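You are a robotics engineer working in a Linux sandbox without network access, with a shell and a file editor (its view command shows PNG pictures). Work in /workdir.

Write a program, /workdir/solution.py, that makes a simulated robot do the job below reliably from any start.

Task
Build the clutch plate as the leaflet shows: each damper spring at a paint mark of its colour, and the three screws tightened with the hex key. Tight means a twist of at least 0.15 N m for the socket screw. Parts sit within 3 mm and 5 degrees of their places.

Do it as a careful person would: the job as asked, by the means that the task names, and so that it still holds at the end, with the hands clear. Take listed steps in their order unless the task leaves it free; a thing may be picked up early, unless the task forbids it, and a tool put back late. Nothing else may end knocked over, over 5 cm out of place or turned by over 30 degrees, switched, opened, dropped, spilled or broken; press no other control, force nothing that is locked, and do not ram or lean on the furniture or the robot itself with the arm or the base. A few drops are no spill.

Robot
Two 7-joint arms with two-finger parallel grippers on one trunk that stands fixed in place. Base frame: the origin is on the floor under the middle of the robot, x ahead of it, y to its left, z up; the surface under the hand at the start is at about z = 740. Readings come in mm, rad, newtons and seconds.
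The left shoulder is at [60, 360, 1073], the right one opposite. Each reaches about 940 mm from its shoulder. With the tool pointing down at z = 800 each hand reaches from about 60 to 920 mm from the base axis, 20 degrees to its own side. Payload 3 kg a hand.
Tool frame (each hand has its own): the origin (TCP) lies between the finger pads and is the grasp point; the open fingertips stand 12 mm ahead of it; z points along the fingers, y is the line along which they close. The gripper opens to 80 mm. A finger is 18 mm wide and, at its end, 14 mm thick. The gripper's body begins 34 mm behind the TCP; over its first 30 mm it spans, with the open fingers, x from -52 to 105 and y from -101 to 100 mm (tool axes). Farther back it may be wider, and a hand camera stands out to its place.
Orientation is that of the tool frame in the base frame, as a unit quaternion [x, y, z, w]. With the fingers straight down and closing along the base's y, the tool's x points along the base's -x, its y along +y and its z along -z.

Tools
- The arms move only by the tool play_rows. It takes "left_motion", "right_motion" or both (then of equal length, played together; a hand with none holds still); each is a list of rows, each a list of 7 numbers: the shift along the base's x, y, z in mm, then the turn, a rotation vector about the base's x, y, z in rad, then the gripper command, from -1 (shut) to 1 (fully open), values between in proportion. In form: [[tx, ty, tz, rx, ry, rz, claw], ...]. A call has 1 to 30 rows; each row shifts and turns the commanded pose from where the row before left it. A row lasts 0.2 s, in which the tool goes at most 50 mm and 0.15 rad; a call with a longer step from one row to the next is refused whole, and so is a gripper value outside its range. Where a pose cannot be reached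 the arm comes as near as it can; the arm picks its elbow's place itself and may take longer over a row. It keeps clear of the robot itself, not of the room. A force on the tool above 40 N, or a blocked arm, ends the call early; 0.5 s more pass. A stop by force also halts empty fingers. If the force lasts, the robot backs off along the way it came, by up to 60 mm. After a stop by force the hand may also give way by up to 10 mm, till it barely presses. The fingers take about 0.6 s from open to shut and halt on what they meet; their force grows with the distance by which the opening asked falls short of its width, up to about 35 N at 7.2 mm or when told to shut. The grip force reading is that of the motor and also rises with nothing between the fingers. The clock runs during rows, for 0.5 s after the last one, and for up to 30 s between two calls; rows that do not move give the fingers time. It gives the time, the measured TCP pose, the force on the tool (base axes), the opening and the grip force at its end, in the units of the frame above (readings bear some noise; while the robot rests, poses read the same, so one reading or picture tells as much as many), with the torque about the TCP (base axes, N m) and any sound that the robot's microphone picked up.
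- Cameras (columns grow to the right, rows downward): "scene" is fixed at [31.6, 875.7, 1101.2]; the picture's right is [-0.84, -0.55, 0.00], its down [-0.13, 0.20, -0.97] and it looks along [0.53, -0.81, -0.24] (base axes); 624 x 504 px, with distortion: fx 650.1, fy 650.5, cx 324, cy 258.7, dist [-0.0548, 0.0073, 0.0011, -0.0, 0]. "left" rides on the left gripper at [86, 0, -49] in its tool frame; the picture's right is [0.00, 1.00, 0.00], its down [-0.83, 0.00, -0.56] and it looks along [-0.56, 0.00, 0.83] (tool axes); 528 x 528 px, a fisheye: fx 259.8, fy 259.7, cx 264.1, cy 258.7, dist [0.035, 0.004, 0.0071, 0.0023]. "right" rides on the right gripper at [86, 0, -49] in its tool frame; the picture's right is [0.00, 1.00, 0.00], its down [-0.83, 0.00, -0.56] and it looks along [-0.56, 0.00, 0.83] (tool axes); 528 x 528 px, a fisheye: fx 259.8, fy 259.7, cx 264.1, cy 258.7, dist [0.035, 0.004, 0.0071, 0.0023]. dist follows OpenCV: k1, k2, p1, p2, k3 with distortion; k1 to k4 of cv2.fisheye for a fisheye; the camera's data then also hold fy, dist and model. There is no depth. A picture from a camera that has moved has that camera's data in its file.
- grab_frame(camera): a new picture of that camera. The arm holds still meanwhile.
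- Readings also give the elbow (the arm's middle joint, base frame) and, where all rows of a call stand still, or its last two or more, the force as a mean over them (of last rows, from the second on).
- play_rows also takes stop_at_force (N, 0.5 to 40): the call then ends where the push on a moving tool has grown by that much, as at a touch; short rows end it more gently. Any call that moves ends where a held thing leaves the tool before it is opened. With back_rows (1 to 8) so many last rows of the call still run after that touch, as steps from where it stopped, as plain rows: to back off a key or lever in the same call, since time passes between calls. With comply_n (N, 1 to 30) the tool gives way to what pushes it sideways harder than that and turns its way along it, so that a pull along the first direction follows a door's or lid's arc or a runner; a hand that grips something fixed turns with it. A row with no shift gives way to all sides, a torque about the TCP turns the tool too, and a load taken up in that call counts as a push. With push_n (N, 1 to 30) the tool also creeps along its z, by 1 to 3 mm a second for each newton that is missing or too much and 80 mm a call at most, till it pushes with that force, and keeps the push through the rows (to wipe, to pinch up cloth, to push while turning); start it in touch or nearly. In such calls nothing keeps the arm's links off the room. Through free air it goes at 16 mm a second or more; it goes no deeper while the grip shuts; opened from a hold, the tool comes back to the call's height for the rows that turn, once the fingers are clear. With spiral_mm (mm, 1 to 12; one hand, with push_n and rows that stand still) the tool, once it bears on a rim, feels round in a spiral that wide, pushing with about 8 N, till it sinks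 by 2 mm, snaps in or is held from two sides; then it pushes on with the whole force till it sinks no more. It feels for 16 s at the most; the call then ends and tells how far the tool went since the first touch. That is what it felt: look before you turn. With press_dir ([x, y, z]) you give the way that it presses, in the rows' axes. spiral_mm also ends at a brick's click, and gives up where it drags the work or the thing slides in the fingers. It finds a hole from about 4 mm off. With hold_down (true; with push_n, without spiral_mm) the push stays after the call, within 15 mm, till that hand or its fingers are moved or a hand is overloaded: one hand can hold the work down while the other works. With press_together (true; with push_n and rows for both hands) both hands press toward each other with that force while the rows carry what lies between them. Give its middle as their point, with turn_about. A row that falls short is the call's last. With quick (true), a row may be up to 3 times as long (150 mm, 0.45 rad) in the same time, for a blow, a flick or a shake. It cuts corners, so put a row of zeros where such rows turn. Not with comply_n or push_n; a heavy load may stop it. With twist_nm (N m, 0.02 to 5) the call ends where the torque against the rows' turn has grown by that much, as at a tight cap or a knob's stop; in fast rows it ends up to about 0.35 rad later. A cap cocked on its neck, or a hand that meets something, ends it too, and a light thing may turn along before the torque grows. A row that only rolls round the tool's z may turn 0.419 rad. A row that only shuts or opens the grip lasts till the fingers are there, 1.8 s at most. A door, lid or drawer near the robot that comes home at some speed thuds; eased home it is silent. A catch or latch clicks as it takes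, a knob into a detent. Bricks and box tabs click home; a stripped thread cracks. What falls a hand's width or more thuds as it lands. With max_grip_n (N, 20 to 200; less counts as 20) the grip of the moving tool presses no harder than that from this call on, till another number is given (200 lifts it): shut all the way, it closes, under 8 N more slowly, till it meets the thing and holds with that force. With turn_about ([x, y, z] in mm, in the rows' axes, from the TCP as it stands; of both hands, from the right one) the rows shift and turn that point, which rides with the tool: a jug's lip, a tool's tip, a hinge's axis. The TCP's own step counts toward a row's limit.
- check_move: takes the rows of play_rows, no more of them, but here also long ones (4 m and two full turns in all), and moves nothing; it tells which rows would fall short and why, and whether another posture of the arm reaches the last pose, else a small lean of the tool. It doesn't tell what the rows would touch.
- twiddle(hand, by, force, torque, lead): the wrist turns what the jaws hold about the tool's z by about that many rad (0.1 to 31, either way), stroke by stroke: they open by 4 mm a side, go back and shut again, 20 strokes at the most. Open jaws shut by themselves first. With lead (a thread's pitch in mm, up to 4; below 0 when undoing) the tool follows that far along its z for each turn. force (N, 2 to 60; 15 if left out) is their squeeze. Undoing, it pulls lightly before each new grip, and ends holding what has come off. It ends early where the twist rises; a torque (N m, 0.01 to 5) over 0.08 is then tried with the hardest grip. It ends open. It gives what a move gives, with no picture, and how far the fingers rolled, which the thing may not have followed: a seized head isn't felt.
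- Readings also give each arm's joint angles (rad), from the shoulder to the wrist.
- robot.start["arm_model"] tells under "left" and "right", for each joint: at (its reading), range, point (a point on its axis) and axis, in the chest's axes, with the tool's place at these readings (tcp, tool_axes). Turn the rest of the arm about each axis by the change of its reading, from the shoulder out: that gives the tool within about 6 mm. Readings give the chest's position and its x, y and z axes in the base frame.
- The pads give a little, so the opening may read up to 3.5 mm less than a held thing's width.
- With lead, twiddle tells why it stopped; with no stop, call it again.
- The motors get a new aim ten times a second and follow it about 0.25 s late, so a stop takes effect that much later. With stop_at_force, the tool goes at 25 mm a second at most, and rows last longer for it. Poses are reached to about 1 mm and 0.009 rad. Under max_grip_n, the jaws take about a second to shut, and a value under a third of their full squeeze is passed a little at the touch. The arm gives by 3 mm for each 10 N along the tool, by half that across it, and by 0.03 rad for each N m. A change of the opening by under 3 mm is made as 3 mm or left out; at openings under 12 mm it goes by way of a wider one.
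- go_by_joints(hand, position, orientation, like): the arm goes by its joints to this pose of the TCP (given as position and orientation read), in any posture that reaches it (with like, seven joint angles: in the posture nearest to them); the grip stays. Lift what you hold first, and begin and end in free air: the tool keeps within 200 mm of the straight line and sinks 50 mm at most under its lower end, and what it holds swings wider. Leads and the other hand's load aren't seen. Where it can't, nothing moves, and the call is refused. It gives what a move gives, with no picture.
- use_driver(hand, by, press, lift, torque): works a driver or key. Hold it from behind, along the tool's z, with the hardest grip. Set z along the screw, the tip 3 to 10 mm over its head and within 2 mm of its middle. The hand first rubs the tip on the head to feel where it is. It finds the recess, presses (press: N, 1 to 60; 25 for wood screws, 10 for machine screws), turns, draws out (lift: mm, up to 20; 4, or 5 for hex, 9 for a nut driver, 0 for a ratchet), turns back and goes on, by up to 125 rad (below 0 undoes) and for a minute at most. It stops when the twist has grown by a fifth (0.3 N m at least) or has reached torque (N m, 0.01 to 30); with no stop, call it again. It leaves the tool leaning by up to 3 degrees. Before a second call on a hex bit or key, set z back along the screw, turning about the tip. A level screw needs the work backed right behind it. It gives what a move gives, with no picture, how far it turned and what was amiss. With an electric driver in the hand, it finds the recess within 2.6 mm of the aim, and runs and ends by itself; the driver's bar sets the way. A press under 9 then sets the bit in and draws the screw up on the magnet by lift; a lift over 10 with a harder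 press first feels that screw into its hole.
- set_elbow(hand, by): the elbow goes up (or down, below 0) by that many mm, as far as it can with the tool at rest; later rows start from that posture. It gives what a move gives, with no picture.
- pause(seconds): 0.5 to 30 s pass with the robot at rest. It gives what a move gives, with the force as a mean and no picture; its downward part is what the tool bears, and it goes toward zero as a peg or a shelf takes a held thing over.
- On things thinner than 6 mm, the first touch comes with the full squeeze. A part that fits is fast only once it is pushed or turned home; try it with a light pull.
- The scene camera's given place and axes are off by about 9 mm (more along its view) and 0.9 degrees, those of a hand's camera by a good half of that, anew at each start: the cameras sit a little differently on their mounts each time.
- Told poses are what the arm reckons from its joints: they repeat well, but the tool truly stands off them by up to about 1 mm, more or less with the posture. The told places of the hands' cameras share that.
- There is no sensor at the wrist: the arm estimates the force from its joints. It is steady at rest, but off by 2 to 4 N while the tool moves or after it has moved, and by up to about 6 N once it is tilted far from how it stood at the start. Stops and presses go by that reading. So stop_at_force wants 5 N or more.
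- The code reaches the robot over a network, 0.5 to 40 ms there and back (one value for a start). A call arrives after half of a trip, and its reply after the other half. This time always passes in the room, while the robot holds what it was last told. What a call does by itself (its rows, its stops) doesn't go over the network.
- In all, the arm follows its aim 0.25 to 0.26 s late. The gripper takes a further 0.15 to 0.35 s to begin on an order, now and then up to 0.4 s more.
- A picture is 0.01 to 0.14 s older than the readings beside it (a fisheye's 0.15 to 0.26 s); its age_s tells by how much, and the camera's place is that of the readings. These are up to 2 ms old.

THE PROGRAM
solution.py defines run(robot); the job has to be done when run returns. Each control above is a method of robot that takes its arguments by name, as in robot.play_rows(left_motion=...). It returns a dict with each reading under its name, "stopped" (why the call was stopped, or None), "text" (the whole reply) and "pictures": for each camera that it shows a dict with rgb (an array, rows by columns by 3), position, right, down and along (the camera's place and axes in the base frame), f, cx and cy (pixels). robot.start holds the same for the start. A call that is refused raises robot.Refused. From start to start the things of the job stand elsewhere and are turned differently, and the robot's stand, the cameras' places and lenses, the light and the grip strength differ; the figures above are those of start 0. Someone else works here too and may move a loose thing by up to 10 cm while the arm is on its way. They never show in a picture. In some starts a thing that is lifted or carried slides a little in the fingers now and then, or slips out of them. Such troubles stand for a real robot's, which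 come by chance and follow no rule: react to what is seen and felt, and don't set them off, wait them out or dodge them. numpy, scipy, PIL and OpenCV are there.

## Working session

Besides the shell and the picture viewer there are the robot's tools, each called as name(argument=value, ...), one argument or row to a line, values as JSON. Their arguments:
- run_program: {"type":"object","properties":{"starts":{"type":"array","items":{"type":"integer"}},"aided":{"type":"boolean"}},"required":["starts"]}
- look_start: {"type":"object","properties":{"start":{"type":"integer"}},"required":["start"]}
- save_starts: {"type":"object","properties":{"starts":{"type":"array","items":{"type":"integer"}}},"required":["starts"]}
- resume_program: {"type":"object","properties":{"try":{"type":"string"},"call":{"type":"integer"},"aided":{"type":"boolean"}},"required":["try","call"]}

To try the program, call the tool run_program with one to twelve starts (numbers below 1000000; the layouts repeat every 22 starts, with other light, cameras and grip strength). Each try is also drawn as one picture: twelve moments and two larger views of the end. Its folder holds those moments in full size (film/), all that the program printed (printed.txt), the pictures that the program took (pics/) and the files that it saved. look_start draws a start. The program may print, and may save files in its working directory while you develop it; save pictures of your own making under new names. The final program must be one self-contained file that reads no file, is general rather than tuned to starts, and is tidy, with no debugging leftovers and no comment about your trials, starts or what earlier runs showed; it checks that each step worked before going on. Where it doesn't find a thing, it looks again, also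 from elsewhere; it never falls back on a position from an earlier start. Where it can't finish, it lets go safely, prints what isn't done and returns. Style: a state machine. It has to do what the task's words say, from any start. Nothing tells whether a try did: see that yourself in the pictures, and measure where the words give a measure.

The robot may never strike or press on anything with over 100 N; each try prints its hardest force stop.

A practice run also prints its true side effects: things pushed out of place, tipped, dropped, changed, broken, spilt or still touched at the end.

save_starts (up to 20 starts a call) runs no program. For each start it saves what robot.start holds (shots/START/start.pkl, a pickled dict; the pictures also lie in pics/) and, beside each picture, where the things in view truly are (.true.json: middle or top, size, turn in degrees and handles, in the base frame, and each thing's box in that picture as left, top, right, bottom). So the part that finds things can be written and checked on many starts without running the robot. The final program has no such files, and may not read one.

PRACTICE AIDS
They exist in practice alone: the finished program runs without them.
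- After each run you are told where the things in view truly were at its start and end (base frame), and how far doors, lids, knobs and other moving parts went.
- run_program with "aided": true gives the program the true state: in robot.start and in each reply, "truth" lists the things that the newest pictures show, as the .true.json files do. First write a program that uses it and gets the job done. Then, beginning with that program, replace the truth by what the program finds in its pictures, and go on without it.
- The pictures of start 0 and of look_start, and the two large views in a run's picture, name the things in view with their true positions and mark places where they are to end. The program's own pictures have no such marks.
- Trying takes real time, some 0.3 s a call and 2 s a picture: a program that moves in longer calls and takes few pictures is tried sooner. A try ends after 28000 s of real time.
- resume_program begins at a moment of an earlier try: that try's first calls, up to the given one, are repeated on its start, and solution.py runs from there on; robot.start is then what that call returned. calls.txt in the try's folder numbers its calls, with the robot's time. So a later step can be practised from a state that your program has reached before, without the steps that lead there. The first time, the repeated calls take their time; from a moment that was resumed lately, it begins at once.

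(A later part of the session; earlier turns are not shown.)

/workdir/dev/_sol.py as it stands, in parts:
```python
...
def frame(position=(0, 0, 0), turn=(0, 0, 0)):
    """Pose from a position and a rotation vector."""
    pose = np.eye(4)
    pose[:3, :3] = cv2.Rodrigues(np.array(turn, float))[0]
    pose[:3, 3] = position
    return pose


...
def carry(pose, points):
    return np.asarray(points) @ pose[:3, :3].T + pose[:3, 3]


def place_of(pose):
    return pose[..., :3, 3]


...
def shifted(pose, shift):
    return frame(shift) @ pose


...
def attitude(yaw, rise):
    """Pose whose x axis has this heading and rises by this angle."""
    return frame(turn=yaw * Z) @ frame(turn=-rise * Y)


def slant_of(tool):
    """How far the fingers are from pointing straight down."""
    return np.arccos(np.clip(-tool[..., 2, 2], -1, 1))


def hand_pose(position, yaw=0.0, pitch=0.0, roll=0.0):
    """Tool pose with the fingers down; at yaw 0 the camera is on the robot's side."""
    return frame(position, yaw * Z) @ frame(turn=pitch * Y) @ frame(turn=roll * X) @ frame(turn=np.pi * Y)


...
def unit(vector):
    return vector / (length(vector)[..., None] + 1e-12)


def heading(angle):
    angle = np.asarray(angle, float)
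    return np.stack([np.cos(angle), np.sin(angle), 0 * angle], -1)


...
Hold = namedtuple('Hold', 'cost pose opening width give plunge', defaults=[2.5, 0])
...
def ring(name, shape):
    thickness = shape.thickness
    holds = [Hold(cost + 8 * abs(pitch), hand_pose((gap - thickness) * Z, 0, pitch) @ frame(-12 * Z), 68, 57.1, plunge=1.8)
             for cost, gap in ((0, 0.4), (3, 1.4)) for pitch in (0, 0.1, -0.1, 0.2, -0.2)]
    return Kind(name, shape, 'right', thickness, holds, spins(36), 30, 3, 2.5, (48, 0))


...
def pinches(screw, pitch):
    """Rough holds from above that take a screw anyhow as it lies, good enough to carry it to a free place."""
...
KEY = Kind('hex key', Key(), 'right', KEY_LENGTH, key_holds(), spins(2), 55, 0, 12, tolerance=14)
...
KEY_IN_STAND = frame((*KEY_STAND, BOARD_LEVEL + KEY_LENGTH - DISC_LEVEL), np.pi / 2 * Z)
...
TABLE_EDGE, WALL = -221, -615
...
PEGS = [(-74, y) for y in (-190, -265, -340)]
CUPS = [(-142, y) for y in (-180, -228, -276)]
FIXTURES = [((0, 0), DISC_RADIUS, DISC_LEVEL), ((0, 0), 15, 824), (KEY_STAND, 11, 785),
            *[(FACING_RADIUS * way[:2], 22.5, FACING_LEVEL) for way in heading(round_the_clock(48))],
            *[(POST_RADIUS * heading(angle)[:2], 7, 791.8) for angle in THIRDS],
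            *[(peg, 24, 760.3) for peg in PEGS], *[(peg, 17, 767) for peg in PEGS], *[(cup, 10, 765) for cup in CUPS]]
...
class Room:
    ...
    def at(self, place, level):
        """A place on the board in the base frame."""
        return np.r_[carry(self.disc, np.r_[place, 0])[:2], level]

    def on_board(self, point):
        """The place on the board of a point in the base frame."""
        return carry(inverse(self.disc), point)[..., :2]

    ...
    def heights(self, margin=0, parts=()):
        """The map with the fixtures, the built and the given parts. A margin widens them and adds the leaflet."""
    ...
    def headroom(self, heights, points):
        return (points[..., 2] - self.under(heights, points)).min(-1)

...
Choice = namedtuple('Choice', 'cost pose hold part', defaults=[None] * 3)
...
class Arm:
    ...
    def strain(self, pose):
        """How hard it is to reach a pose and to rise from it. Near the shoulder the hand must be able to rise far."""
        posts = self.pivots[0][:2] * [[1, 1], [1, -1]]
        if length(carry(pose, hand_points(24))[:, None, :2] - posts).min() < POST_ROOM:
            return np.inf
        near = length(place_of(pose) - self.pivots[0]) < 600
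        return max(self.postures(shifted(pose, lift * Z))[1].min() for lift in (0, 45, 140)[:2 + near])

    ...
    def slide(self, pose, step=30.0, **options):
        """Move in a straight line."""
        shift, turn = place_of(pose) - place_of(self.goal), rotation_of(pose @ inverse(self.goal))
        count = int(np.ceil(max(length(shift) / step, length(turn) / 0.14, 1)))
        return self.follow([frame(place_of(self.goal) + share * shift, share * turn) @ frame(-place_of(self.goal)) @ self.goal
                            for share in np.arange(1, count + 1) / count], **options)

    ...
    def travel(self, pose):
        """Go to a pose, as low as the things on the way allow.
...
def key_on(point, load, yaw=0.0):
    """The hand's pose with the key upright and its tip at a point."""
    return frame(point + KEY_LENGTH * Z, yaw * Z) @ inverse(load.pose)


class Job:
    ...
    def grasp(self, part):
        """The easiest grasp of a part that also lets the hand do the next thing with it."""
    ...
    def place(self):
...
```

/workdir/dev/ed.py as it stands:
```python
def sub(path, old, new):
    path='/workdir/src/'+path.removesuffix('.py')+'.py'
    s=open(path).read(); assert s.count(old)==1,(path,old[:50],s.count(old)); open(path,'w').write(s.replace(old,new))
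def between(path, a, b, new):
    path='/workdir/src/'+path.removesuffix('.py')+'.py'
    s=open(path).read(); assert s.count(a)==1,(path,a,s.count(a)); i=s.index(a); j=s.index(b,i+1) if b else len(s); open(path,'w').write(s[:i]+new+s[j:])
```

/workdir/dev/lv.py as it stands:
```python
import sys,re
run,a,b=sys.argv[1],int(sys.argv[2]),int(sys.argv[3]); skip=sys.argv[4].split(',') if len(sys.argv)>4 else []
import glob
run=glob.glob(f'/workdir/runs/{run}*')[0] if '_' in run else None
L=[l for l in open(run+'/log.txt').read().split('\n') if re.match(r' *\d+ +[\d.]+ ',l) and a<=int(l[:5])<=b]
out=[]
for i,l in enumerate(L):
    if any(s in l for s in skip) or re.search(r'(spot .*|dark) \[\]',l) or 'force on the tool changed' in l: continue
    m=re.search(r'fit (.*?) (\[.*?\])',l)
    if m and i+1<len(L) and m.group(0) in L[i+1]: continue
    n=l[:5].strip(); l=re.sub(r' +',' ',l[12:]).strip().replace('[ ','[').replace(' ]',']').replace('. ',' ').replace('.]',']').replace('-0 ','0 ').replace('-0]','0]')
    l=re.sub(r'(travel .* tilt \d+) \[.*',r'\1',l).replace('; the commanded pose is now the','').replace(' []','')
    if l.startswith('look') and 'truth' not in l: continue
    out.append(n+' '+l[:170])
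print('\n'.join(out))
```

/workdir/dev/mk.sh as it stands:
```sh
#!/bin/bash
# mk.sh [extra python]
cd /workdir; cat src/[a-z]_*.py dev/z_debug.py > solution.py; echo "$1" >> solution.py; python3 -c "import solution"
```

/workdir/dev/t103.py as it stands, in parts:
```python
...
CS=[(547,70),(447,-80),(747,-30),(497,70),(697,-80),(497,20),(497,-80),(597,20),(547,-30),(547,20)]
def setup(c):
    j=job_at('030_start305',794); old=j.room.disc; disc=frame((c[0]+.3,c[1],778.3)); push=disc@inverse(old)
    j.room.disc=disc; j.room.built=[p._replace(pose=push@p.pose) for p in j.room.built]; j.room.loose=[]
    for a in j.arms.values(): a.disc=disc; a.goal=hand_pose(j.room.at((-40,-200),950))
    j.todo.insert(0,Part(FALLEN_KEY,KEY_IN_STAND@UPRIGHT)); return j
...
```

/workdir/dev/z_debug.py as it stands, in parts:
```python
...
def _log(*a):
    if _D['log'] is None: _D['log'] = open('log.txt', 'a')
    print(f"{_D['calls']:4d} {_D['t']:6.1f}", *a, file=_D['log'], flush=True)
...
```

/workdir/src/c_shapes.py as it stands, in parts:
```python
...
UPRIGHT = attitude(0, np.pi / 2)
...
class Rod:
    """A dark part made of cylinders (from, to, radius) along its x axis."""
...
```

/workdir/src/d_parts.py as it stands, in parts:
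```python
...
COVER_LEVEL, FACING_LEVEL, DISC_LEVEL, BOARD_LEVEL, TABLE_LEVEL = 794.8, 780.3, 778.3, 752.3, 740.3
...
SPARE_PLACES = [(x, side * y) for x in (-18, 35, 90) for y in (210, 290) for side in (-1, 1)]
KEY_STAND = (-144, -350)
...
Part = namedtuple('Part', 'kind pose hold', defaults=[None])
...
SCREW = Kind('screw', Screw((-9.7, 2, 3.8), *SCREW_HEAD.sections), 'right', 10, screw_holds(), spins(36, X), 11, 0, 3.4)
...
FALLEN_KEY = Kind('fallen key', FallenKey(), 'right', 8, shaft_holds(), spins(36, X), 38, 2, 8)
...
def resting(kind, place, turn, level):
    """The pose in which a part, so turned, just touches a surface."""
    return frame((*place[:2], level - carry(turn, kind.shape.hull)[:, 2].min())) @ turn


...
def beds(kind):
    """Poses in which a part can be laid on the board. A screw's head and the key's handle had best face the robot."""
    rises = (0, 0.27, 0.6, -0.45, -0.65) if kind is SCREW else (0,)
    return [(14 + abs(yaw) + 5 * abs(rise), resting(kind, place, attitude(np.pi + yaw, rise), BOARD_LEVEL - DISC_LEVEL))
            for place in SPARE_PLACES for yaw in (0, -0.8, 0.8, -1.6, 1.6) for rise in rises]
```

```bash
cd /workdir/dev; export OMP_NUM_THREADS=1; cat > e3.py <<'E'
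from ed import *
between('d_parts','def beds(kind):',None,'''def beds(kind):
    """Poses in which a part can be laid on the board. A screw is best left with its head towards the robot.

    The key lies crosswise, where the leaning hand has room behind its handle."""
    if kind is FALLEN_KEY:
        lies = [(14, (35, y), attitude(side * np.pi / 2, 0)) for y, side in ((-210, 1), (-290, 1), (-290, -1))]
    else:
        lies = [(14 + abs(yaw) + 5 * abs(rise), place, attitude(np.pi + yaw, rise)) for place in SPARE_PLACES
                for yaw in (0, -0.8, 0.8, -1.6, 1.6) for rise in ((0, 0.27, 0.6, -0.45, -0.65) if kind is SCREW else (0,))]
    return [(cost, resting(kind, place, turn, BOARD_LEVEL - DISC_LEVEL)) for cost, place, turn in lies]


''')
E
python3 e3.py; tail -15 ../src/d_parts.py; cat > t104.py <<'E'
from t103 import *
def one(c):
    j=setup(c); rng=np.random.default_rng(c[0]+c[1]); out=[]; H=j.room.heights()
    shape=FALLEN_KEY.shape; dense=np.vstack([shape.hull[::2],*[x*X+2.85*Rod.AROUND[::4] for x in range(-105,-8,4)],*[y*Y+8*np.roll(Rod.AROUND[::3],-1,1)@frame(turn=np.pi/2*X)[:3,:3] for y in range(-36,37,4)]])
    while len(out)<14:
        t=rng.uniform(0.1,1); tip=np.array(KEY_STAND)*(1-t)+t*np.array([rng.uniform(-100,60),-90])+rng.normal(0,25,2)
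        yaw=rng.normal(1.2,1.3); p=j.room.at(tip,0)+108*heading(yaw)
        best=None
        for rise in np.arange(-0.4,0.41,0.047/2):
            for roll in np.arange(-0.4,0.41,0.05):
                pose=frame(p)@attitude(yaw,rise)@frame(turn=roll*X); z=-j.room.headroom(H,carry(pose,dense)); e=z-25*np.sin(rise)+0.01*abs(roll)
                if best is None or e<best[0]: best=(e,shifted(pose,z*Z),rise,roll)
        _,pose,rise,roll=best
        if j.room.on_board(place_of(pose))[0]<TABLE_EDGE+10: continue
        g=j.grasp(Part(FALLEN_KEY,pose))
        out.append('NONE%s%s'%(j.room.on_board(place_of(pose)).round(),np.degrees([yaw,rise,roll]).round()) if g.hold is None else 'r' if g.hold.give>3 else 'd%.0f'%np.degrees(slant_of(g.pose)))
    return str(c)+' '+' '.join(out)
if __name__=='__main__':
    with Pool(2) as p: print('\n'.join(p.map(one,CS)))
E
time python3 t104.py
```

```text
            for angle in np.radians(np.arange(90, 271, 15))]


def beds(kind):
    """Poses in which a part can be laid on the board. A screw is best left with its head towards the robot.

    The key lies crosswise, where the leaning hand has room behind its handle."""
    if kind is FALLEN_KEY:
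        lies = [(14, (35, y), attitude(side * np.pi / 2, 0)) for y, side in ((-210, 1), (-290, 1), (-290, -1))]
    else:
        lies = [(14 + abs(yaw) + 5 * abs(rise), place, attitude(np.pi + yaw, rise)) for place in SPARE_PLACES
                for yaw in (0, -0.8, 0.8, -1.6, 1.6) for rise in ((0, 0.27, 0.6, -0.45, -0.65) if kind is SCREW else (0,))]
    return [(cost, resting(kind, place, turn, BOARD_LEVEL - DISC_LEVEL)) for cost, place, turn in lies]


(547, 70) d43 d37 d41 d26 d47 d30 r d32 d49 d42 r d48 d30 d32
(447, -80) d33 d32 d32 d23 d11 d32 NONE[-102. -149.][88.  3. -0.] d34 d22 NONE[-142.  -70.][169. -20. -23.] NONE[-190. -203.][120.  -8. -11.] d31 d32 NONE[-135. -129.][109.   3.  -0.]
(747, -30) r d42 r NONE[ 113. -139.][-13. -23.  -0.] d21 d33 d12 d27 d29 r r d36 d33 d36
(497, 70) d20 d30 d32 d45 d28 d21 d16 d26 d42 d26 d42 r d45 d51
(697, -80) d43 d25 d15 d26 r d23 r d23 d49 d16 r d48 d22 d23
(497, 20) d22 d48 d47 d36 d41 d42 d47 d35 d32 r d32 d25 d51 d26
(497, -80) d23 d27 d11 d32 NONE[-205. -203.][167. -18.  -0.] d21 d33 d25 d30 d8 d41 d41 NONE[-178. -224.][139.   1. -11.] NONE[-204. -132.][130.  -1.  -9.]
(597, 20) d43 d25 d41 d26 d47 d23 r d32 d49 d16 r d48 d22 d23
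(547, -30) d22 d48 d47 d36 d41 d42 d47 d10 d23 r d32 d25 d43 d26
(547, 20) d20 d30 d16 d45 d20 d28 d16 d26 d34 d17 d42 r d45 d51
real	1m59.705s
user	3m16.750s
sys	0m0.334s
```

```bash
cd /workdir/dev; export OMP_NUM_THREADS=1; cat > e4.py <<'E'
from ed import *
between('d_parts','def shaft_holds():','WASHER = ring(','''def astride(point, reach, yaw, pitch):
    """The hand's pose over a level rod, with the lowest corner of the fingers reaching so far under a point of its axis."""
    return hand_pose(point + (12 * np.cos(pitch) + 9 * np.sin(abs(pitch)) - reach) * Z, yaw, pitch)


def shaft_holds():
    """With the hand leaning over the handle, so that it can stand a fallen key up."""
    return [Hold(6 - reach + along / 20, astride(-along * X, reach, 0, pitch), 16, 5.3)
            for pitch in (0.45, 0.6, 0.75, 0.88) for along in (38, 46, 54, 62, 70) for reach in (5.3, 4)]


def key_pinches(pitch):
    """Rough holds by the handle or the shaft, good enough to carry a fallen key to a free place."""
    holds = [Hold(abs(offset) / 8 + 4 - reach / 2, astride(offset * Y, reach, yaw, pitch), 24, 15.2, 3.5)
             for offset in (-32, -24, -16, 16, 24, 32) for reach in (7, 4) for yaw in (-np.pi / 2, np.pi / 2)]
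    return holds + [Hold(along / 20 + 8 - reach, astride(-along * X, reach, yaw, pitch), 14, 5.3, 3.5)
                    for along in range(28, 100, 6) for reach in (4.5, 3) for yaw in (0, np.pi)]


''')
between('h_job','''        if kind is SCREW and not stood_up:
''','''        for group in groups:''','''        for pitch in (0, 0.15, -0.15, 0.3, -0.3, 0.45, -0.45):
            if kind is SCREW and not stood_up:
                groups += [[Choice(hold.cost, part.pose @ hold.pose, hold, part) for hold in pinches(part.pose, pitch)]]
            if kind is FALLEN_KEY:
                groups += [[Choice(hold.cost, part.pose @ hold.pose, hold, part)] for hold in key_pinches(pitch)]
''')
E
python3 e4.py; sed -i 's/^CS=.*/CS=[(447,-80),(747,-30),(497,-80),(547,-30)]/' t103.py; sed -i 's/g=j.grasp(Part(FALLEN_KEY,pose))/t0=time.time(); g=j.grasp(Part(FALLEN_KEY,pose)); T.append(time.time()-t0)/; s/out=\[\];/out=[]; T=[];/; s/return str(c)+/return "%.1f %.1f "%(np.mean(T),max(T))+str(c)+/' t104.py; time python3 t104.py
```

```text
1.8 3.7 (447, -80) d33 d32 d32 d23 d11 d32 r d34 d22 r NONE[-190. -203.][120.  -8. -11.] d31 d32 r
1.7 2.6 (747, -30) r d42 r r d21 d33 d12 d27 d29 r r d36 d33 d36
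2.1 3.8 (497, -80) d23 d27 d11 d32 r d21 d33 d25 d30 d8 d41 d41 NONE[-178. -224.][139.   1. -11.] r
2.3 4.3 (547, -30) d22 d48 d47 d36 d41 d42 d47 d10 d23 r d32 d25 d43 d26
real	1m0.224s
user	1m54.501s
sys	0m0.544s
```

```bash
cd /workdir; cat > dev/hook_drop.txt <<'E'
FIXTURES += [(peg, 29.5, 763.5) for peg in PEGS] + [(cup, 7, 773.5) for cup in CUPS]
_H = dict(n=0, rng=None); DROPS = 4
def HOOK(job, state):
    name = state.__name__
    if name == 'next_step' and len(job.todo) == 15:
        job.todo = [job.todo[10], job.todo[14]]
        _H['rng'] = np.random.default_rng(int(abs(job.room.disc[0, 3]) * 1e4) % 100000)
    if name == 'gauge_key' and _H['n'] < DROPS:
        arm, rng, room = job.arm, _H['rng'], job.room; _H['n'] += 1
        for _ in range(30):
            end = np.array([rng.uniform(-100, 40), -100]); t = rng.uniform(0.15, 1.0); way = np.r_[unit(end - KEY_STAND), 0]
            tip = room.at(np.array(KEY_STAND) * (1 - t) + t * end, 802); pose = key_on(tip, arm.load, rng.uniform(0, 6.3))
            if arm.strain(pose) < 3 and arm.strain(shifted(pose, 72 * way)) < 3: break
        try:
            arm.travel(shifted(pose, -24 * way)); arm.opening = 34; arm.slide(shifted(pose, 72 * way), 24)
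        except Trouble: pass
        _log('TDROP', _H['n'], room.on_board(tip)); arm.slipped = True; job.setbacks = 1
        if _H['n'] > 1: job.todo.insert(0, Part(FALLEN_KEY, KEY_IN_STAND @ UPRIGHT))
        return job.recover
    return state
PATIENCE = 7
E
dev/mk.sh "$(cat dev/hook_drop.txt)"
```

```text
(no output)
```

run_program(
  starts=[264,265],
  aided=true,
)

```text
start 264: the program ran to its end; ended at 859 s after 517 calls; force stops 0; side effects: none; picture: runs/031_start264/film.png
truly, at the start (base frame, mm): splined hub middle [607.0, 332.0, 768.0], turned -90.0 degrees; damper cover middle [611.0, -266.0, 759.0], turned -179.0 degrees; friction washer middle [473.0, -120.0, 761.0], turned -90.0 degrees; friction washer middle [473.0, -270.0, 761.0], turned -90.0 degrees; blue preload ring middle [473.0, -195.0, 761.0], turned -90.0 degrees; red damper spring middle [560.0, 445.0, 762.0], turned -109.0 degrees; yellow damper spring middle [421.0, 405.0, 762.0], turned -90.0 degrees; red damper spring middle [472.0, 310.0, 762.0], turned -180.0 degrees; yellow damper spring middle [421.0, 337.0, 762.0], turned -90.0 degrees; red damper spring middle [483.0, 269.0, 762.0], turned -90.0 degrees; yellow damper spring middle [421.0, 269.0, 762.0], turned -90.0 degrees; socket screw middle [359.0, -36.0, 750.0], turned 148.0 degrees; socket screw middle [405.0, -158.0, 763.0], turned -90.0 degrees; socket screw middle [357.0, -198.0, 750.0], turned -165.0 degrees; long hex key middle [403.0, -280.0, 810.0], turned -90.0 degrees; lined clutch disc middle [547.0, 70.0, 788.0], turned -90.0 degrees
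truly, at the end (base frame, mm): splined hub middle [607.0, 332.0, 768.0], turned -90.0 degrees; damper cover middle [547.0, 70.0, 799.0], turned -90.0 degrees; friction washer middle [474.0, -121.0, 761.0], turned -87.0 degrees; friction washer middle [473.0, -270.0, 761.0], turned -90.0 degrees; blue preload ring middle [473.0, -195.0, 761.0], turned -90.0 degrees; red damper spring middle [560.0, 445.0, 762.0], turned -109.0 degrees; yellow damper spring middle [421.0, 405.0, 762.0], turned -90.0 degrees; red damper spring middle [472.0, 310.0, 762.0], turned -180.0 degrees; yellow damper spring middle [421.0, 337.0, 762.0], turned -90.0 degrees; red damper spring middle [483.0, 269.0, 762.0], turned -90.0 degrees; yellow damper spring middle [421.0, 269.0, 762.0], turned -90.0 degrees; socket screw middle [359.0, -36.0, 750.0], turned 148.0 degrees; socket screw middle [405.0, -158.0, 763.0], turned -90.0 degrees; socket screw middle [357.0, -198.0, 750.0], turned -165.0 degrees
t=859 real=2854 ['104:no hex key is within reach', '360:the fallen key does not go in']

start 265: the program ran to its end; ended at 904 s after 533 calls; force stops 0; side effects: none; picture: runs/031_start265/film.png
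truly, at the start (base frame, mm): splined hub middle [515.0, 295.0, 768.0], turned 149.0 degrees; damper cover middle [507.0, -338.0, 759.0], turned -90.0 degrees; friction washer middle [373.0, -270.0, 761.0], turned -90.0 degrees; friction washer middle [373.0, -420.0, 761.0], turned -90.0 degrees; blue preload ring middle [373.0, -345.0, 761.0], turned -90.0 degrees; red damper spring middle [364.0, 219.0, 762.0], turned -13.0 degrees; yellow damper spring middle [313.0, 293.0, 762.0], turned 134.0 degrees; red damper spring middle [383.0, 187.0, 762.0], turned -90.0 degrees; yellow damper spring middle [321.0, 187.0, 762.0], turned -90.0 degrees; red damper spring middle [500.0, 150.0, 762.0], turned -157.0 degrees; yellow damper spring middle [321.0, 119.0, 762.0], turned -90.0 degrees; socket screw middle [305.0, -260.0, 763.0], turned -90.0 degrees; socket screw middle [252.0, -313.0, 746.0], turned -57.0 degrees; socket screw middle [305.0, -356.0, 763.0], turned -90.0 degrees; long hex key middle [303.0, -430.0, 810.0], turned -90.0 degrees; clutch plate leaflet middle [745.0, -94.0, 873.0], turned -86.0 degrees
truly, at the end (base frame, mm): splined hub middle [515.0, 295.0, 768.0], turned 149.0 degrees; damper cover middle [447.0, -79.0, 799.0], turned -90.0 degrees; friction washer middle [373.0, -268.0, 761.0], turned -89.0 degrees; friction washer middle [373.0, -420.0, 761.0], turned -90.0 degrees; blue preload ring middle [369.0, -338.0, 761.0], turned -84.0 degrees; red damper spring middle [364.0, 219.0, 762.0], turned -13.0 degrees; yellow damper spring middle [313.0, 293.0, 762.0], turned 134.0 degrees; red damper spring middle [383.0, 187.0, 762.0], turned -90.0 degrees; yellow damper spring middle [321.0, 187.0, 762.0], turned -90.0 degrees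; red damper spring middle [500.0, 150.0, 762.0], turned -157.0 degrees; yellow damper spring middle [321.0, 119.0, 762.0], turned -90.0 degrees; socket screw middle [305.0, -260.0, 763.0], turned -90.0 degrees; socket screw middle [252.0, -313.0, 746.0], turned -57.0 degrees; socket screw middle [305.0, -356.0, 763.0], turned -90.0 degrees
t=904 real=2734 ['105:no hex key is within reach', '202:the right arm has no free way', '216:the right arm has no free way', '232:the right arm has no free way']
```

```bash
cd /workdir; export OMP_NUM_THREADS=1; python3 dev/lv.py 031_start264 66 520 "travel,grip,KEY_HANDLE,KEY_SHAFT,loose,spot hex,fit hex,look" | cut -c1-160 | awk '!/feel/ || c++<200' | head -190
```

```text
66 aim hex key [402.7 -279.9 859.6] axis [89.8 0] cost 1.8 hold 0 0.0 slant 0 truth
68 feel [402.7 -279.9 859.6] off [0.1 -0.3 0.5] F [0.7, 1.2, 1.6] w 34.0
72 key tip in tool [-0.2 -0.4 108.5] handle [-1.2 0 0.5] err [-0.6 0.4 -49.9] [([402.0, -280.0, 854.0], -90.0, 0)]
76 TDROP 1 [-119 -225.2]
76 STATE recover hex key 1
82 fit MARKS [82] q=0.33 [547.2 69.7 778.3] d [-0.2 0 0] deg [0 0 -0.2]
82 STATE find hex key 1
104 TROUBLE no hex key is within reach
104 STATE recover fallen key 2
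109 fit MARKS [109] q=0.27 [547.3 69.6 778.3] d [-0.4 -0.2 0] deg [0 0 -0.2]
109 STATE find fallen key 2
112 spot fallen key [(0.7, [468.0, -66.0])]
115 spot fallen key [(0.72, [468.0, -66.0])]
121 fit fallen key [115, 118, 121] q=0.65 [468.1 -65 760.3] d [-0.1 -0.1 0] deg [0 0 0]
121 fit fallen key [121] q=0.68 [468 -64.8 760.2] d [-0.1 0.2 -0.1] deg [0 0 0]
121 aim fallen key [468.1 -65 760.3] axis [64 -7.6] cost 22.9 hold 40 7.6 slant 8 truth
121 STATE pick fallen key 2
125 fit fallen key [115, 118, 121, 125] q=0.59 [468 -64.9 760.3] d [-0.2 0 0] deg [0 0 0]
125 fit fallen key [125] q=0.63 [468.1 -64.7 760.3] d [0 0.2 0.1] deg [0 0 0]
125 aim fallen key [468 -64.9 760.3] axis [64 -7.4] cost 22.9 hold 40 7.6 slant 7 truth
127 feel [432.8 -137.1 778.3] off [0.1 -0.3 0.3] F [-1.4, 2.1, 2.0] w 14.1
131 STATE place fallen key 2
136 feel [582.6 -222.5 764.2] off [0.3 0.2 1.2] F [-1.4, 0.9, 4.4] w 5.5
139 STATE find fallen key 2
142 spot fallen key [(0.67, [583.0, -140.0])]
148 fit fallen key [142, 145, 148] q=0.49 [583.3 -140.4 760.3] d [0.4 0 0] deg [0 0 0]
148 fit fallen key [148] q=0.71 [583.1 -140.5 761] d [-0.3 -0.1 0.7] deg [0 0 0]
148 aim fallen key [583.3 -140.4 760.3] axis [89.8 2.7] cost 11.3 hold 10 2.6 slant 32 truth
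148 STATE pick fallen key 2
152 fit fallen key [142, 145, 148, 152] q=0.48 [582.8 -140.4 760.3] d [-0.1 0 0] deg [0 0 0]
152 fit fallen key [152] q=0.43 [582.9 -140.9 761.8] d [0.1 -0.6 1.5] deg [0 0 0]
152 aim fallen key [582.8 -140.4 760.3] axis [89.7 2.7] cost 11.3 hold 10 2.6 slant 32 truth
154 feel [582.6 -178.8 768.2] off [-0.4 -0.1 0.1] F [-0.8, 1.9, 1.7] w 17.6
158 STATE place fallen key 2
163 fit MARKS [163] q=0.00 [547.7 69.8 778.3] d [0 0 0] deg [0 0 0]
165 feel [412.7 -276.8 823.8] off [-0.3 0.2 -0.1] F [-0.7, 2.4, 1.3] w 5.7
168 STATE find hex key 1
182 aim hex key [403 -279.4 859.6] axis [109.4 0] cost 1.8 hold 0 0.0 slant 0 truth
182 STATE pick hex key 1
187 aim hex key [403.3 -279.6 859.6] axis [109.4 0] cost 1.8 hold 0 0.0 slant 0 truth
189 feel [403.3 -279.6 859.6] off [0.1 0.3 0.4] F [1.3, -0.3, 1.8] w 34.0
193 key tip in tool [-1.2 -0.2 108.3] handle [-0.7 0 0.3] err [0.2 -0.5 -49.3] [([403.0, -280.0, 855.0], 110.0, 0)]
197 TDROP 2 [-34 -100.5]
197 STATE recover fallen key 2
203 fit MARKS [203] q=0.31 [547.4 69.7 778.3] d [0.1 0 0] deg [0 0 0]
203 STATE find fallen key 2
206 spot fallen key [(0.58, [504.0, 47.0])]
209 spot fallen key [(0.67, [505.0, 46.0])]
215 fit fallen key [209, 212, 215] q=0.42 [503.3 45.9 807.1] d [-0.6 0.5 0] deg [0 0 0]
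215 fit fallen key [215] q=0.49 [501.8 45.4 808.3] d [-1.4 -0.5 1.2] deg [0 0 0]
215 aim fallen key [503.3 45.9 807.1] axis [90.5 12.9] cost 10.5 hold 26 3.8 slant 30 truth
215 STATE pick fallen key 2
221 fit fallen key [209, 212, 215, 221] q=0.53 [502 45.5 808.2] d [0 0.1 0] deg [0 0 0]
221 fit fallen key [221] q=0.57 [502.1 45.3 809] d [0.1 -0.2 0.8] deg [0 0 0]
221 aim fallen key [502 45.5 808.2] axis [90 13.5] cost 9.9 hold 11 3.9 slant 21 truth
223 feel [502 6 810] off [0.2 -0.3 -0.4] F [1.5, 1.9, 2.0] w 16.1
227 STATE place fallen key 2
232 fit MARKS [232] q=0.00 [547.4 69.7 778.3] d [0 0 0] deg [0 0 0]
234 feel [413 -279.9 823.9] off [0.4 0.3 -0.2] F [1.3, -1.7, -1.0] w 5.5
237 STATE find hex key 1
250 aim hex key [400.3 -278.6 859.6] axis [78.7 0] cost 2.0 hold 0 0.0 slant 0 truth
250 STATE pick hex key 1
255 aim hex key [400.2 -278.6 859.6] axis [78.7 0] cost 1.8 hold 0 0.0 slant 0 truth
257 feel [400.2 -278.6 859.6] off [0.4 0.4 0.1] F [0.5, 0.6, 0.5] w 34.5
261 key tip in tool [0.6 -3.1 108.1] handle [0.5 0 0.1] err [-0.8 0.4 -49.4] [([401.0, -280.0, 855.0], -101.0, 2)]
265 TDROP 3 [-74.1 -136.5]
265 STATE recover fallen key 2
271 fit MARKS [271] q=0.30 [547.1 69.8 778.3] d [-0.3 0.1 0] deg [0 0 0]
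271 STATE find fallen key 2
274 spot fallen key [(0.67, [470.0, 23.0])]
277 spot fallen key [(0.66, [469.0, 23.0])]
286 fit fallen key [277, 281, 286] q=0.42 [469.6 21.2 799.9] d [0.2 -0.4 0] deg [0 0 0]
286 fit fallen key [286] q=0.44 [469.4 21.4 799.6] d [-0.2 0.2 -0.3] deg [0 0 0]
286 aim fallen key [469.6 21.2 799.9] axis [85.1 10.1] cost 8.9 hold 10 2.6 slant 25 truth
286 STATE pick fallen key 2
292 fit fallen key [277, 281, 286, 292] q=0.40 [470.3 20.8 800.8] d [0.2 -0.5 0] deg [0 0 0]
292 fit fallen key [292] q=0.39 [470.4 22.4 798.7] d [0.1 1.6 -2.2] deg [0 0 0]
292 aim fallen key [470.3 20.8 800.8] axis [84.7 10.6] cost 8.8 hold 10 2.6 slant 25 truth
294 feel [467.8 -18.3 803.3] off [-0.5 0.7 0.3] F [2.7, 0.5, 1.6] w 16.1
298 STATE place fallen key 2
303 fit MARKS [303] q=0.00 [547.4 69.7 778.3] d [0 0 0] deg [0 0 0]
305 feel [412.3 -279.9 824.4] off [-0.4 -0.2 27.7] F [2.6, 1.2, -1.0] w 4.8
308 feel [413.2 -279.9 824.4] off [-0.4 0.4 27.5] F [0.7, 0.6, 0.5] w 4.8
311 feel [412.7 -279.1 824.4] off [0.9 0.2 27.6] F [1.4, -1.7, 0.6] w 4.8
314 feel [411.8 -279.1 824.4] off [-0.2 -0.2 27.6] F [3.9, -1.2, -0.4] w 4.8
317 feel [411.4 -279.9 824.4] off [-0.4 0.2 27.3] F [3.5, -0.7, 2.1] w 4.8
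320 feel [411.8 -280.7 824.4] off [0.5 -0.6 27.3] F [0.4, 0.2, 1.9] w 4.8
323 feel [412.7 -280.7 824.4] off [-0.4 0.2 27.2] F [2.9, -0.6, 3.0] w 4.8
326 feel [414 -279.9 824.4] off [0.3 0.1 27.2] F [2.8, -0.8, 0.5] w 4.8
329 feel [413.8 -279.1 824.4] off [-0.5 0 26.8] F [2.9, -0.3, 0.2] w 4.8
332 feel [413.1 -278.4 824.4] off [0.4 0.2 26.6] F [3.9, -1.0, 1.6] w 4.8
335 feel [412.3 -278.2 824.4] off [-0.2 -0.2 26.3] F [4.4, -0.5, 1.3] w 4.8
338 feel [411.4 -278.4 824.4] off [0.8 0.2 26.5] F [2.1, 0.5, 0.5] w 4.8
341 feel [410.8 -279.1 824.4] off [-1 0.2 26.4] F [2.2, -0.6, 0.2] w 4.8
344 feel [410.6 -279.9 824.4] off [0.4 -0.2 26] F [2.2, -1.4, -0.3] w 4.8
347 feel [410.8 -280.8 824.4] off [0.4 0 26] F [3.4, 0.8, 2.6] w 4.8
350 feel [411.4 -281.4 824.4] off [-0.6 0.1 26] F [2.9, 1.7, 0.7] w 4.8
353 feel [412.3 -281.6 824.4] off [0.4 0.2 25.5] F [1.7, 0.8, 0.2] w 4.8
356 feel [413.1 -281.4 824.4] off [0.4 -0.3 25.1] F [3.7, 0.7, -0.8] w 4.8
359 feel [413.8 -280.8 824.4] off [-0.2 -0.2 24.2] F [3.1, 0.1, 1.1] w 4.8
360 TROUBLE the fallen key does not go in
360 STATE recover fallen key 2
366 feel [581.7 -177.8 766.1] off [-0.6 0.5 15.2] F [2.6, 0.7, 1.4] w 4.6
372 fit MARKS [372] q=0.32 [547.1 69.9 778.3] d [-0.3 0.2 0] deg [0 0 0]
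372 STATE find fallen key 2
375 spot fallen key [(0.7, [583.0, -138.0])]
381 fit fallen key [375, 378, 381] q=0.52 [581.7 -136 760.3] d [0.1 0 0] deg [0 0 0]
381 fit fallen key [381] q=0.52 [581.4 -136.5 760.9] d [-0.3 -0.5 0.6] deg [0 0 0]
381 aim fallen key [581.7 -136 760.3] axis [89.1 2.7] cost 9.7 hold 10 2.6 slant 32 truth
381 STATE pick fallen key 2
387 fit fallen key [375, 378, 381, 387] q=0.45 [581.7 -135.9 760.3] d [0.1 0 0] deg [0 0 0]
387 fit fallen key [387] q=0.44 [581.9 -135.8 761.5] d [0.2 0.1 1.2] deg [0 0 0]
387 aim fallen key [581.7 -135.9 760.3] axis [89.2 2.7] cost 9.6 hold 10 2.6 slant 32 truth
389 feel [581.2 -174.4 768.2] off [-0.8 0.6 0.3] F [0.8, 1.1, 0.8] w 16.6
393 STATE place fallen key 2
398 fit MARKS [398] q=0.00 [547.4 69.7 778.3] d [0 0 0] deg [0 0 0]
400 feel [412.6 -279.9 824.4] off [0 0.2 -1] F [2.7, -1.7, -1.0] w 5.5
403 STATE find hex key 1
416 aim hex key [403.5 -279.4 859.6] axis [89.5 0] cost 1.8 hold 0 0.0 slant 0 truth
416 STATE pick hex key 1
421 aim hex key [403.5 -279.4 859.6] axis [89.5 0] cost 1.8 hold 0 0.0 slant 0 truth
423 feel [403.5 -279.4 859.6] off [-0.2 0 -0.2] F [1.2, 0.8, -0.8] w 33.6
427 key tip in tool [-0.9 -0.5 107.9] handle [-0.5 0 -0.1] err [-0.9 0.3 -49.6] [([403.0, -279.0, 855.0], -91.0, 0)]
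431 TDROP 4 [-100.6 -134]
431 STATE recover fallen key 2
437 fit MARKS [437] q=0.30 [547.2 69.8 778.3] d [-0.2 0.1 0] deg [0 0 0]
437 STATE find fallen key 2
440 spot fallen key [(0.67, [457.0, 19.0])]
443 spot fallen key [(0.7, [453.0, 19.0])]
449 fit fallen key [443, 446, 449] q=0.54 [453.9 18 788.8] d [0 0 0] deg [0 0 0]
449 fit fallen key [449] q=0.69 [452.7 17.8 790.1] d [-1.1 -0.2 1.3] deg [0 0 0]
449 aim fallen key [453.9 18 788.8] axis [64 7.5] cost 9.9 hold 24 3.4 slant 37 truth
449 STATE pick fallen key 2
455 fit fallen key [443, 446, 449, 455] q=0.50 [453.8 18 788.9] d [0 -0.1 0] deg [0 0 0]
455 fit fallen key [455] q=0.51 [453.7 17.8 789.7] d [-0.1 -0.3 0.7] deg [0 0 0]
455 aim fallen key [453.8 18 788.9] axis [64.1 7.5] cost 9.9 hold 24 3.4 slant 37 truth
457 feel [428.3 -30.5 791.2] off [0 -0.1 -0.4] F [1.0, 1.7, 1.2] w 16.1
461 STATE place fallen key 2
463 REFUSED go_by_joints it found no way there; nothing moved
467 fit MARKS [467] q=0.00 [547.4 69.7 778.3] d [0 0 0] deg [0 0 0]
469 feel [412 -279.9 807.7] off [-0.4 0 0] F [2.9, -0.3, 1.0] w 5.2
472 STATE find hex key 1
485 aim hex key [397.4 -280.8 859.6] axis [116.5 0] cost 1.8 hold 0 0.0 slant 0 truth
485 STATE pick hex key 1
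490 aim hex key [397.7 -281.1 859.6] axis [116.5 0] cost 1.8 hold 0 0.0 slant 0 truth
492 feel [397.7 -281.1 859.6] off [-0.4 0 0.4] F [2.3, 0.2, -0.5] w 34.2
496 key tip in tool [-2 6.1 108.2] handle [-0.2 0 0.4] err [-0.5 0 -49.4] [([400.0, -280.0, 855.0], -63.0, 3)]
496 STATE gauge_key hex key 1
500 feel [488.3 -31.7 878.7] off [-0.3 -0.2 9.7] F [0.9, 1.9, 1.8] w 15.0
503 key tip in tool [-1.7 5.9 107.9] handle [-0.1 0 0.1] err [-0.1 0 -49.6] [([488.0, -32.0, 847.0], -60.0, 0)]
503 STATE place hex key 1
508 key tip in tool [-1.8 6 107.9] handle [-0.5 0 0.1] err [0 0.2 -50.1] [([400.0, -279.0, 866.0], 90.0, 3)]
508 fit MARKS [508] q=0.49 [549 70.8 778.3] d [1.6 1.1 0] deg [0 0 0]
510 feel [404.1 -279.3 859.9] off [-0.2 -0.1 0.5] F [1.5, 2.5, 0.6] w 15.0
512 STATE check hex key 1
516 STATE next_step 0
517 END
```

```bash
cd /workdir; export OMP_NUM_THREADS=1; python3 dev/lv.py 031_start265 72 540 "grip,KEY_HANDLE,KEY_SHAFT,loose,spot hex,fit hex,look,fit MARKS,STATE pick,key tip" | cut -c1-150 | awk '/travel/ && !($1>190 && $1<262) {next} {print}' | head -170
```

```text
77 TDROP 1 [-88.9 -250.7]
77 STATE recover hex key 1
83 STATE find hex key 1
105 TROUBLE no hex key is within reach
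105 STATE recover fallen key 2
110 STATE find fallen key 2
114 spot fallen key [(0.67, [461.0, -269.0])]
117 spot fallen key [(0.7, [461.0, -267.0])]
125 fit fallen key [117, 120, 125] q=0.59 [461.3 -267.6 760.3] d [0.2 0.2 0] deg [0 0 0]
125 fit fallen key [125] q=0.72 [461.3 -267.8 760.6] d [-0.1 -0.2 0.3] deg [0 0 0]
125 aim fallen key [461.3 -267.6 760.3] axis [34.9 -3.8] cost 9.9 hold 20 2.6 slant 48 truth
131 fit fallen key [117, 120, 125, 131] q=0.54 [461.3 -267.5 760.3] d [0.1 0.2 0] deg [0 0 0]
131 fit fallen key [131] q=0.51 [461.5 -267.5 761.1] d [0.2 0 0.9] deg [0 0 0]
131 aim fallen key [461.3 -267.5 760.3] axis [34.9 -3.8] cost 9.9 hold 10 2.6 slant 39 truth
133 feel [431.7 -290.2 772.3] off [0.2 -0.3 0.6] F [1.2, -0.5, 0.9] w 15.8
137 STATE place fallen key 2
144 feel [310.6 -435.1 824] off [-0.2 -0.3 -0.8] F [2.5, 0.3, 0.5] w 5.1
147 STATE find hex key 1
160 MISSED the hex key cannot be grasped there
170 aim hex key [302.8 -429.9 859.6] axis [34.1 0] cost 3.9 hold 7 0.7 slant 10 truth
175 aim hex key [302.9 -429.8 859.6] axis [34.1 0] cost 3.9 hold 7 0.7 slant 10 truth
177 feel [302.9 -429.8 859.6] off [-0.3 0.2 0] F [0.0, 0.4, 1.0] w 33.9
183 ! play_rows stopped in row 4 (left hand): the held thing left the tool
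183 TDROP 2 [-108.7 -217.2]
183 STATE recover fallen key 2
188 STATE find fallen key 2
192 spot fallen key [(0.64, [361.0, -500.0])]
193 travel right [416.6 -498.1 857.6] yaw 19 tilt 0
195 spot fallen key [(0.68, [365.0, -506.0])]
196 travel right [445.2 -534.7 807.6] yaw 49 tilt 0
199 travel right [407.6 -452.3 807.6] yaw -11 tilt 0
201 fit fallen key [195, 198, 201] q=0.49 [364.5 -507 748.3] d [0 0 0] deg [0 0 0]
201 fit fallen key [201] q=0.60 [364.4 -506.6 749.1] d [-0.2 0.4 0.8] deg [0 0 0]
201 aim fallen key [364.5 -507 748.3] axis [-71.5 -14] cost 12.6 hold 1 3.9 slant 40 truth
202 MISSED the right arm has no free way
202 TROUBLE the right arm has no free way
202 STATE recover fallen key 2
205 travel right [487.2 -67.8 937.6] yaw 30 tilt 0
207 STATE find fallen key 2
208 travel right [372.2 -558.4 857.6] yaw -72 tilt 0
210 spot fallen key [(0.68, [365.0, -507.0])]
211 travel right [444.3 -536.1 807.6] yaw 48 tilt 0
214 travel right [432.3 -517.2 807.6] yaw -72 tilt 0
216 fit fallen key [210, 213, 216] q=0.42 [365.3 -507.1 748.3] d [-0.2 -0.3 0] deg [0 0 0]
216 fit fallen key [216] q=0.60 [366.1 -505.9 750.3] d [0.8 1.2 2] deg [0 0 0]
216 aim fallen key [365.3 -507.1 748.3] axis [-70.9 -13.8] cost 16.6 hold 1 3.9 slant 40 truth
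216 MISSED the right arm has no free way
216 TROUBLE the right arm has no free way
216 STATE recover fallen key 2
219 travel right [487.2 -67.8 937.6] yaw 30 tilt 0
221 STATE find fallen key 2
222 travel right [400 -360 1370] yaw 0 tilt 0
222 MISSED the left camera cannot be brought there
223 travel left [400 470 1250] yaw 0 tilt 0
224 travel right [373.5 -558.4 857.6] yaw -71 tilt 0
226 spot fallen key [(0.68, [365.0, -507.0])]
227 travel right [445.4 -535.3 807.6] yaw 49 tilt 0
230 travel right [433.1 -516.6 807.6] yaw -71 tilt 0
232 fit fallen key [226, 229, 232] q=0.40 [365.2 -506.6 748.3] d [-0.3 0 0] deg [0 0 0]
232 fit fallen key [232] q=0.53 [365.7 -506 749.6] d [0.4 0.6 1.3] deg [0 0 0]
232 aim fallen key [365.2 -506.6 748.3] axis [-70.7 -13.6] cost 20.5 hold 1 3.9 slant 39 truth
232 MISSED the right arm has no free way
232 TROUBLE the right arm has no free way
232 STATE recover fallen key 2
235 travel right [487.2 -67.8 937.6] yaw 30 tilt 0
237 STATE find fallen key 2
238 travel right [400 -360 1370] yaw 0 tilt 0
238 MISSED the left camera cannot be brought there
239 travel left [400 470 1250] yaw 0 tilt 0
240 travel right [373.6 -557.9 857.6] yaw -71 tilt 0
242 spot fallen key [(0.68, [365.0, -507.0])]
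243 travel right [445.4 -534.5 807.6] yaw 49 tilt 0
246 travel right [433.1 -515.9 807.6] yaw -71 tilt 0
248 fit fallen key [242, 245, 248] q=0.41 [365.3 -507.1 748.3] d [-0.4 -0.5 0] deg [0 0 0]
248 fit fallen key [248] q=0.57 [365.7 -506.6 749.1] d [0.3 0.5 0.8] deg [0 0 0]
248 aim fallen key [365.3 -507.1 748.3] axis [-71 -13.6] cost 22.8 hold 40 5.5 slant 5 truth
252 travel right [353.4 -472.3 798.2] yaw -71 tilt 5
254 fit fallen key [242, 245, 248, 254] q=0.43 [365.6 -507.1 748.3] d [-0.1 -0.5 0] deg [0 0 0]
254 fit fallen key [254] q=0.44 [365.7 -507 748.5] d [0 0 0.2] deg [0 0 0]
254 aim fallen key [365.6 -507.1 748.3] axis [-71 -13.8] cost 22.7 hold 40 5.5 slant 5 truth
256 feel [353.6 -472.3 766.3] off [-0.4 0.3 0.5] F [1.3, 0.7, 1.6] w 13.1
260 STATE place fallen key 2
261 travel right [481.3 -411.3 784.4] yaw 90 tilt 9
264 feel [481.3 -411.3 765.4] off [0.1 0.3 3.7] F [-0.6, -0.6, 0.3] w 5.4
267 STATE find fallen key 2
271 spot fallen key [(0.7, [481.0, -370.0])]
277 fit fallen key [271, 274, 277] q=0.47 [481.1 -370.1 760.3] d [-0.1 0 0] deg [0 0 0]
277 fit fallen key [277] q=0.64 [480.7 -369.5 761.5] d [-0.4 0.6 1.2] deg [0 0 0]
277 aim fallen key [481.1 -370.1 760.3] axis [90.1 2.7] cost 11.6 hold 30 2.6 slant 48 truth
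281 fit fallen key [271, 274, 277, 281] q=0.45 [481.1 -370 760.3] d [-0.2 0.1 0] deg [0 0 0]
281 fit fallen key [281] q=0.48 [480.8 -369.8 760.6] d [-0.2 0.1 0.3] deg [0 0 0]
281 aim fallen key [481.1 -370 760.3] axis [90.1 2.7] cost 11.4 hold 30 2.6 slant 48 truth
283 feel [481.1 -408.4 767.8] off [0 0.2 -0.1] F [-1.2, -1.4, 0.7] w 16.0
287 STATE place fallen key 2
289 REFUSED go_by_joints it found no way there; nothing moved
295 feel [299.9 -421.5 824] off [0.2 -0.4 -0.9] F [0.8, -0.6, 0.5] w 5.6
298 STATE find hex key 1
308 REFUSED go_by_joints it found no way there; nothing moved
311 REFUSED go_by_joints it found no way there; nothing moved
316 aim hex key [301.3 -432 859.6] axis [20 0] cost 4.6 hold 9 1.1 slant 16 truth
322 aim hex key [301.3 -432 859.6] axis [20.1 0] cost 4.4 hold 9 1.1 slant 16 truth
324 feel [301.3 -432 859.6] off [0.3 0.4 0.5] F [-0.2, -1.7, 1.1] w 33.6
331 TDROP 3 [-48.6 -206.2]
331 STATE recover fallen key 2
337 STATE find fallen key 2
340 spot fallen key [(0.54, [455.0, -203.0])]
343 spot fallen key [(0.7, [451.0, -207.0])]
349 fit fallen key [343, 346, 349] q=0.66 [451.8 -207.1 788.9] d [0 0 0] deg [0 0 0]
349 fit fallen key [349] q=0.85 [451.3 -206.9 789.6] d [-0.5 0.2 0.7] deg [0 0 0]
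349 aim fallen key [451.8 -207.1 788.9] axis [64.7 18.4] cost 8.9 hold 20 2.6 slant 25 truth
355 fit fallen key [343, 346, 349, 355] q=0.62 [451.8 -207 789.2] d [0 0.1 0] deg [0 0 0]
355 fit fallen key [355] q=0.44 [451.7 -207.3 789.9] d [-0.1 -0.3 0.7] deg [0 0 0]
355 aim fallen key [451.8 -207 789.2] axis [64.7 18.6] cost 8.9 hold 20 2.6 slant 24 truth
357 feel [435.1 -242.4 786.2] off [0 0 0.4] F [-0.1, -1.0, 0.6] w 15.8
361 STATE place fallen key 2
368 feel [299.7 -420.7 823.8] off [0.3 0 -0.4] F [-0.3, -2.9, 1.3] w 5.6
371 STATE find hex key 1
381 REFUSED go_by_joints it found no way there; nothing moved
384 REFUSED go_by_joints it found no way there; nothing moved
389 aim hex key [303.4 -429.4 859.6] axis [20.2 0] cost 4.6 hold 9 1.1 slant 16 truth
395 aim hex key [303.4 -429.4 859.6] axis [20.2 0] cost 4.3 hold 9 1.1 slant 16 truth
397 feel [303.4 -429.4 859.6] off [0 -0.1 0.3] F [-0.8, -1.5, 1.0] w 33.6
404 TDROP 4 [-85.7 -172.9]
404 STATE recover fallen key 2
410 STATE find fallen key 2
413 spot fallen key [(0.61, [362.0, -305.0])]
416 spot fallen key [(0.63, [365.0, -311.0])]
422 fit fallen key [416, 419, 422] q=0.60 [364.2 -309.9 762.6] d [0 0.1 0] deg [0 0 0]
422 fit fallen key [422] q=0.61 [363.8 -310.4 763.7] d [-0.4 -0.5 1.1] deg [0 0 0]
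422 aim fallen key [364.2 -309.9 762.6] axis [-76.1 -15.4] cost 21.7 hold 40 5.2 slant 4 truth
428 fit fallen key [416, 419, 422, 428] q=0.51 [364.3 -309.9 762.9] d [0 0 0] deg [0 0 0]
428 fit fallen key [428] q=0.28 [364.1 -309.4 763.4] d [-0.2 0.5 0.4] deg [0 0 0]
428 aim fallen key [364.3 -309.9 762.9] axis [-75.9 -15.4] cost 21.0 hold 40 4.9 slant 2 truth
430 feel [358.3 -286.2 779.7] off [-0.2 -0.1 0.4] F [0.9, -1.3, 1.7] w 13.9
434 STATE place fallen key 2
439 feel [482 -341.9 766.3] off [0.4 -0.1 3.1] F [0.5, -0.8, 1.5] w 5.3
442 STATE find fallen key 2
445 spot fallen key [(0.68, [482.0, -370.0])]
451 fit fallen key [445, 448, 451] q=0.56 [481.8 -370.1 760.3] d [0 -0.2 0] deg [0 0 0]
451 fit fallen key [451] q=0.83 [481.9 -369.9 760.7] d [0 0.2 0.4] deg [0 0 0]
451 MISSED the fallen key cannot be grasped there
455 spot fallen key [(0.71, [482.0, -370.0])]
461 fit fallen key [455, 458, 461] q=0.51 [481.6 -370.4 760.3] d [0.1 -0.2 0] deg [0 0 0]
461 fit fallen key [461] q=0.64 [481.5 -369.8 761.1] d [-0.1 0.6 0.8] deg [0 0 0]
461 aim fallen key [481.6 -370.4 760.3] axis [-90.1 2.7] cost 10.6 hold 0 2.6 slant 23 truth
465 fit fallen key [455, 458, 461, 465] q=0.48 [481.4 -370.4 760.3] d [-0.1 -0.2 0] deg [0 0 0]
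465 fit fallen key [465] q=0.44 [481.6 -370.1 761] d [0.1 0.3 0.8] deg [0 0 0]
465 aim fallen key [481.4 -370.4 760.3] axis [-90.3 2.7] cost 10.5 hold 0 2.6 slant 23 truth
467 feel [481.6 -332 767.9] off [0.4 0.4 0.3] F [1.2, 0.1, 0.7] w 17.4
471 STATE place fallen key 2
473 REFUSED go_by_joints it found no way there; nothing moved
480 feel [309.6 -436.5 823.4] off [0.3 0.3 0.8] F [1.9, 0.6, -0.2] w 5.4
483 STATE find hex key 1
492 REFUSED go_by_joints it found no way there; nothing moved
495 REFUSED go_by_joints it found no way there; nothing moved
502 aim hex key [306 -432.2 859.6] axis [50.1 0] cost 4.0 hold 3 0.7 slant 10 truth
507 aim hex key [306.5 -432.7 859.6] axis [50.7 0] cost 3.8 hold 3 0.7 slant 10 truth
509 feel [306.5 -432.7 859.6] off [0.2 0.5 -0.6] F [1.2, -0.1, -0.5] w 34.2
513 STATE gauge_key hex key 1
517 feel [388.6 -181.4 877.7] off [0.5 -0.1 9.8] F [-1.2, -1.6, -0.8] w 14.9
520 STATE place hex key 1
526 feel [303.1 -429.6 859] off [0.1 0.3 0] F [-1.2, -1.7, 0.0] w 14.9
528 STATE check hex key 1
532 STATE next_step 0
533 END
```

```bash
cd /workdir/dev; export OMP_NUM_THREADS=1; sed -i 's/^CS=.*/CS=[(547,70),(447,-80),(747,-30),(497,70),(697,-80),(497,20),(497,-80),(597,20),(547,-30),(547,20)]/' t103.py; cat > t105.py <<'E'
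from t103 import *
def one(c):
    j=setup(c); j.todo.pop(0); out=[]
    for yaw in range(0,180,20):
        pose=j.room.disc@KEY_IN_STAND@frame(turn=np.radians(yaw-90)*Z)
        g=j.grasp(Part(KEY,pose)); out.append('%5.1f'%g.cost)
    return str(c).ljust(12)+' '.join(out)+' n=%d'%len(j.untightened)
if __name__=='__main__':
    with Pool(2) as p: print('\n'.join(p.map(one,CS)))
E
time python3 t105.py
```

```text
(547, 70)     4.5   4.5   4.5   4.6   4.6   4.5   4.5   4.5   4.5 n=3
(447, -80)    inf   inf  13.3  12.9  12.9  13.1  13.1  13.3   inf n=3
(747, -30)    7.7   7.5   7.7   7.6   7.6   7.6   7.6   7.6   7.6 n=3
(497, 70)     7.7   7.4   7.2   7.4   7.4   7.6   7.6   7.9   7.8 n=3
(697, -80)    3.3   3.3   3.4   3.4   3.5   3.4   3.4   3.4   3.3 n=3
(497, 20)     9.0  10.0   8.5   7.9   7.7   7.7   7.8   8.5   9.0 n=3
(497, -80)    9.5   8.9   7.9   7.8   7.8   7.9   8.2   8.8   9.0 n=3
(597, 20)     4.0   4.0   4.0   4.1   4.2   4.4   4.5   4.3   4.1 n=3
(547, -30)    4.7   4.8   4.8   4.8   4.9   4.9   4.8   4.8   4.8 n=3
(547, 20)     4.6   4.6   4.7   4.7   4.7   4.7   4.7   4.7   4.6 n=3
real	4m23.847s
user	7m40.965s
sys	0m0.854s
```

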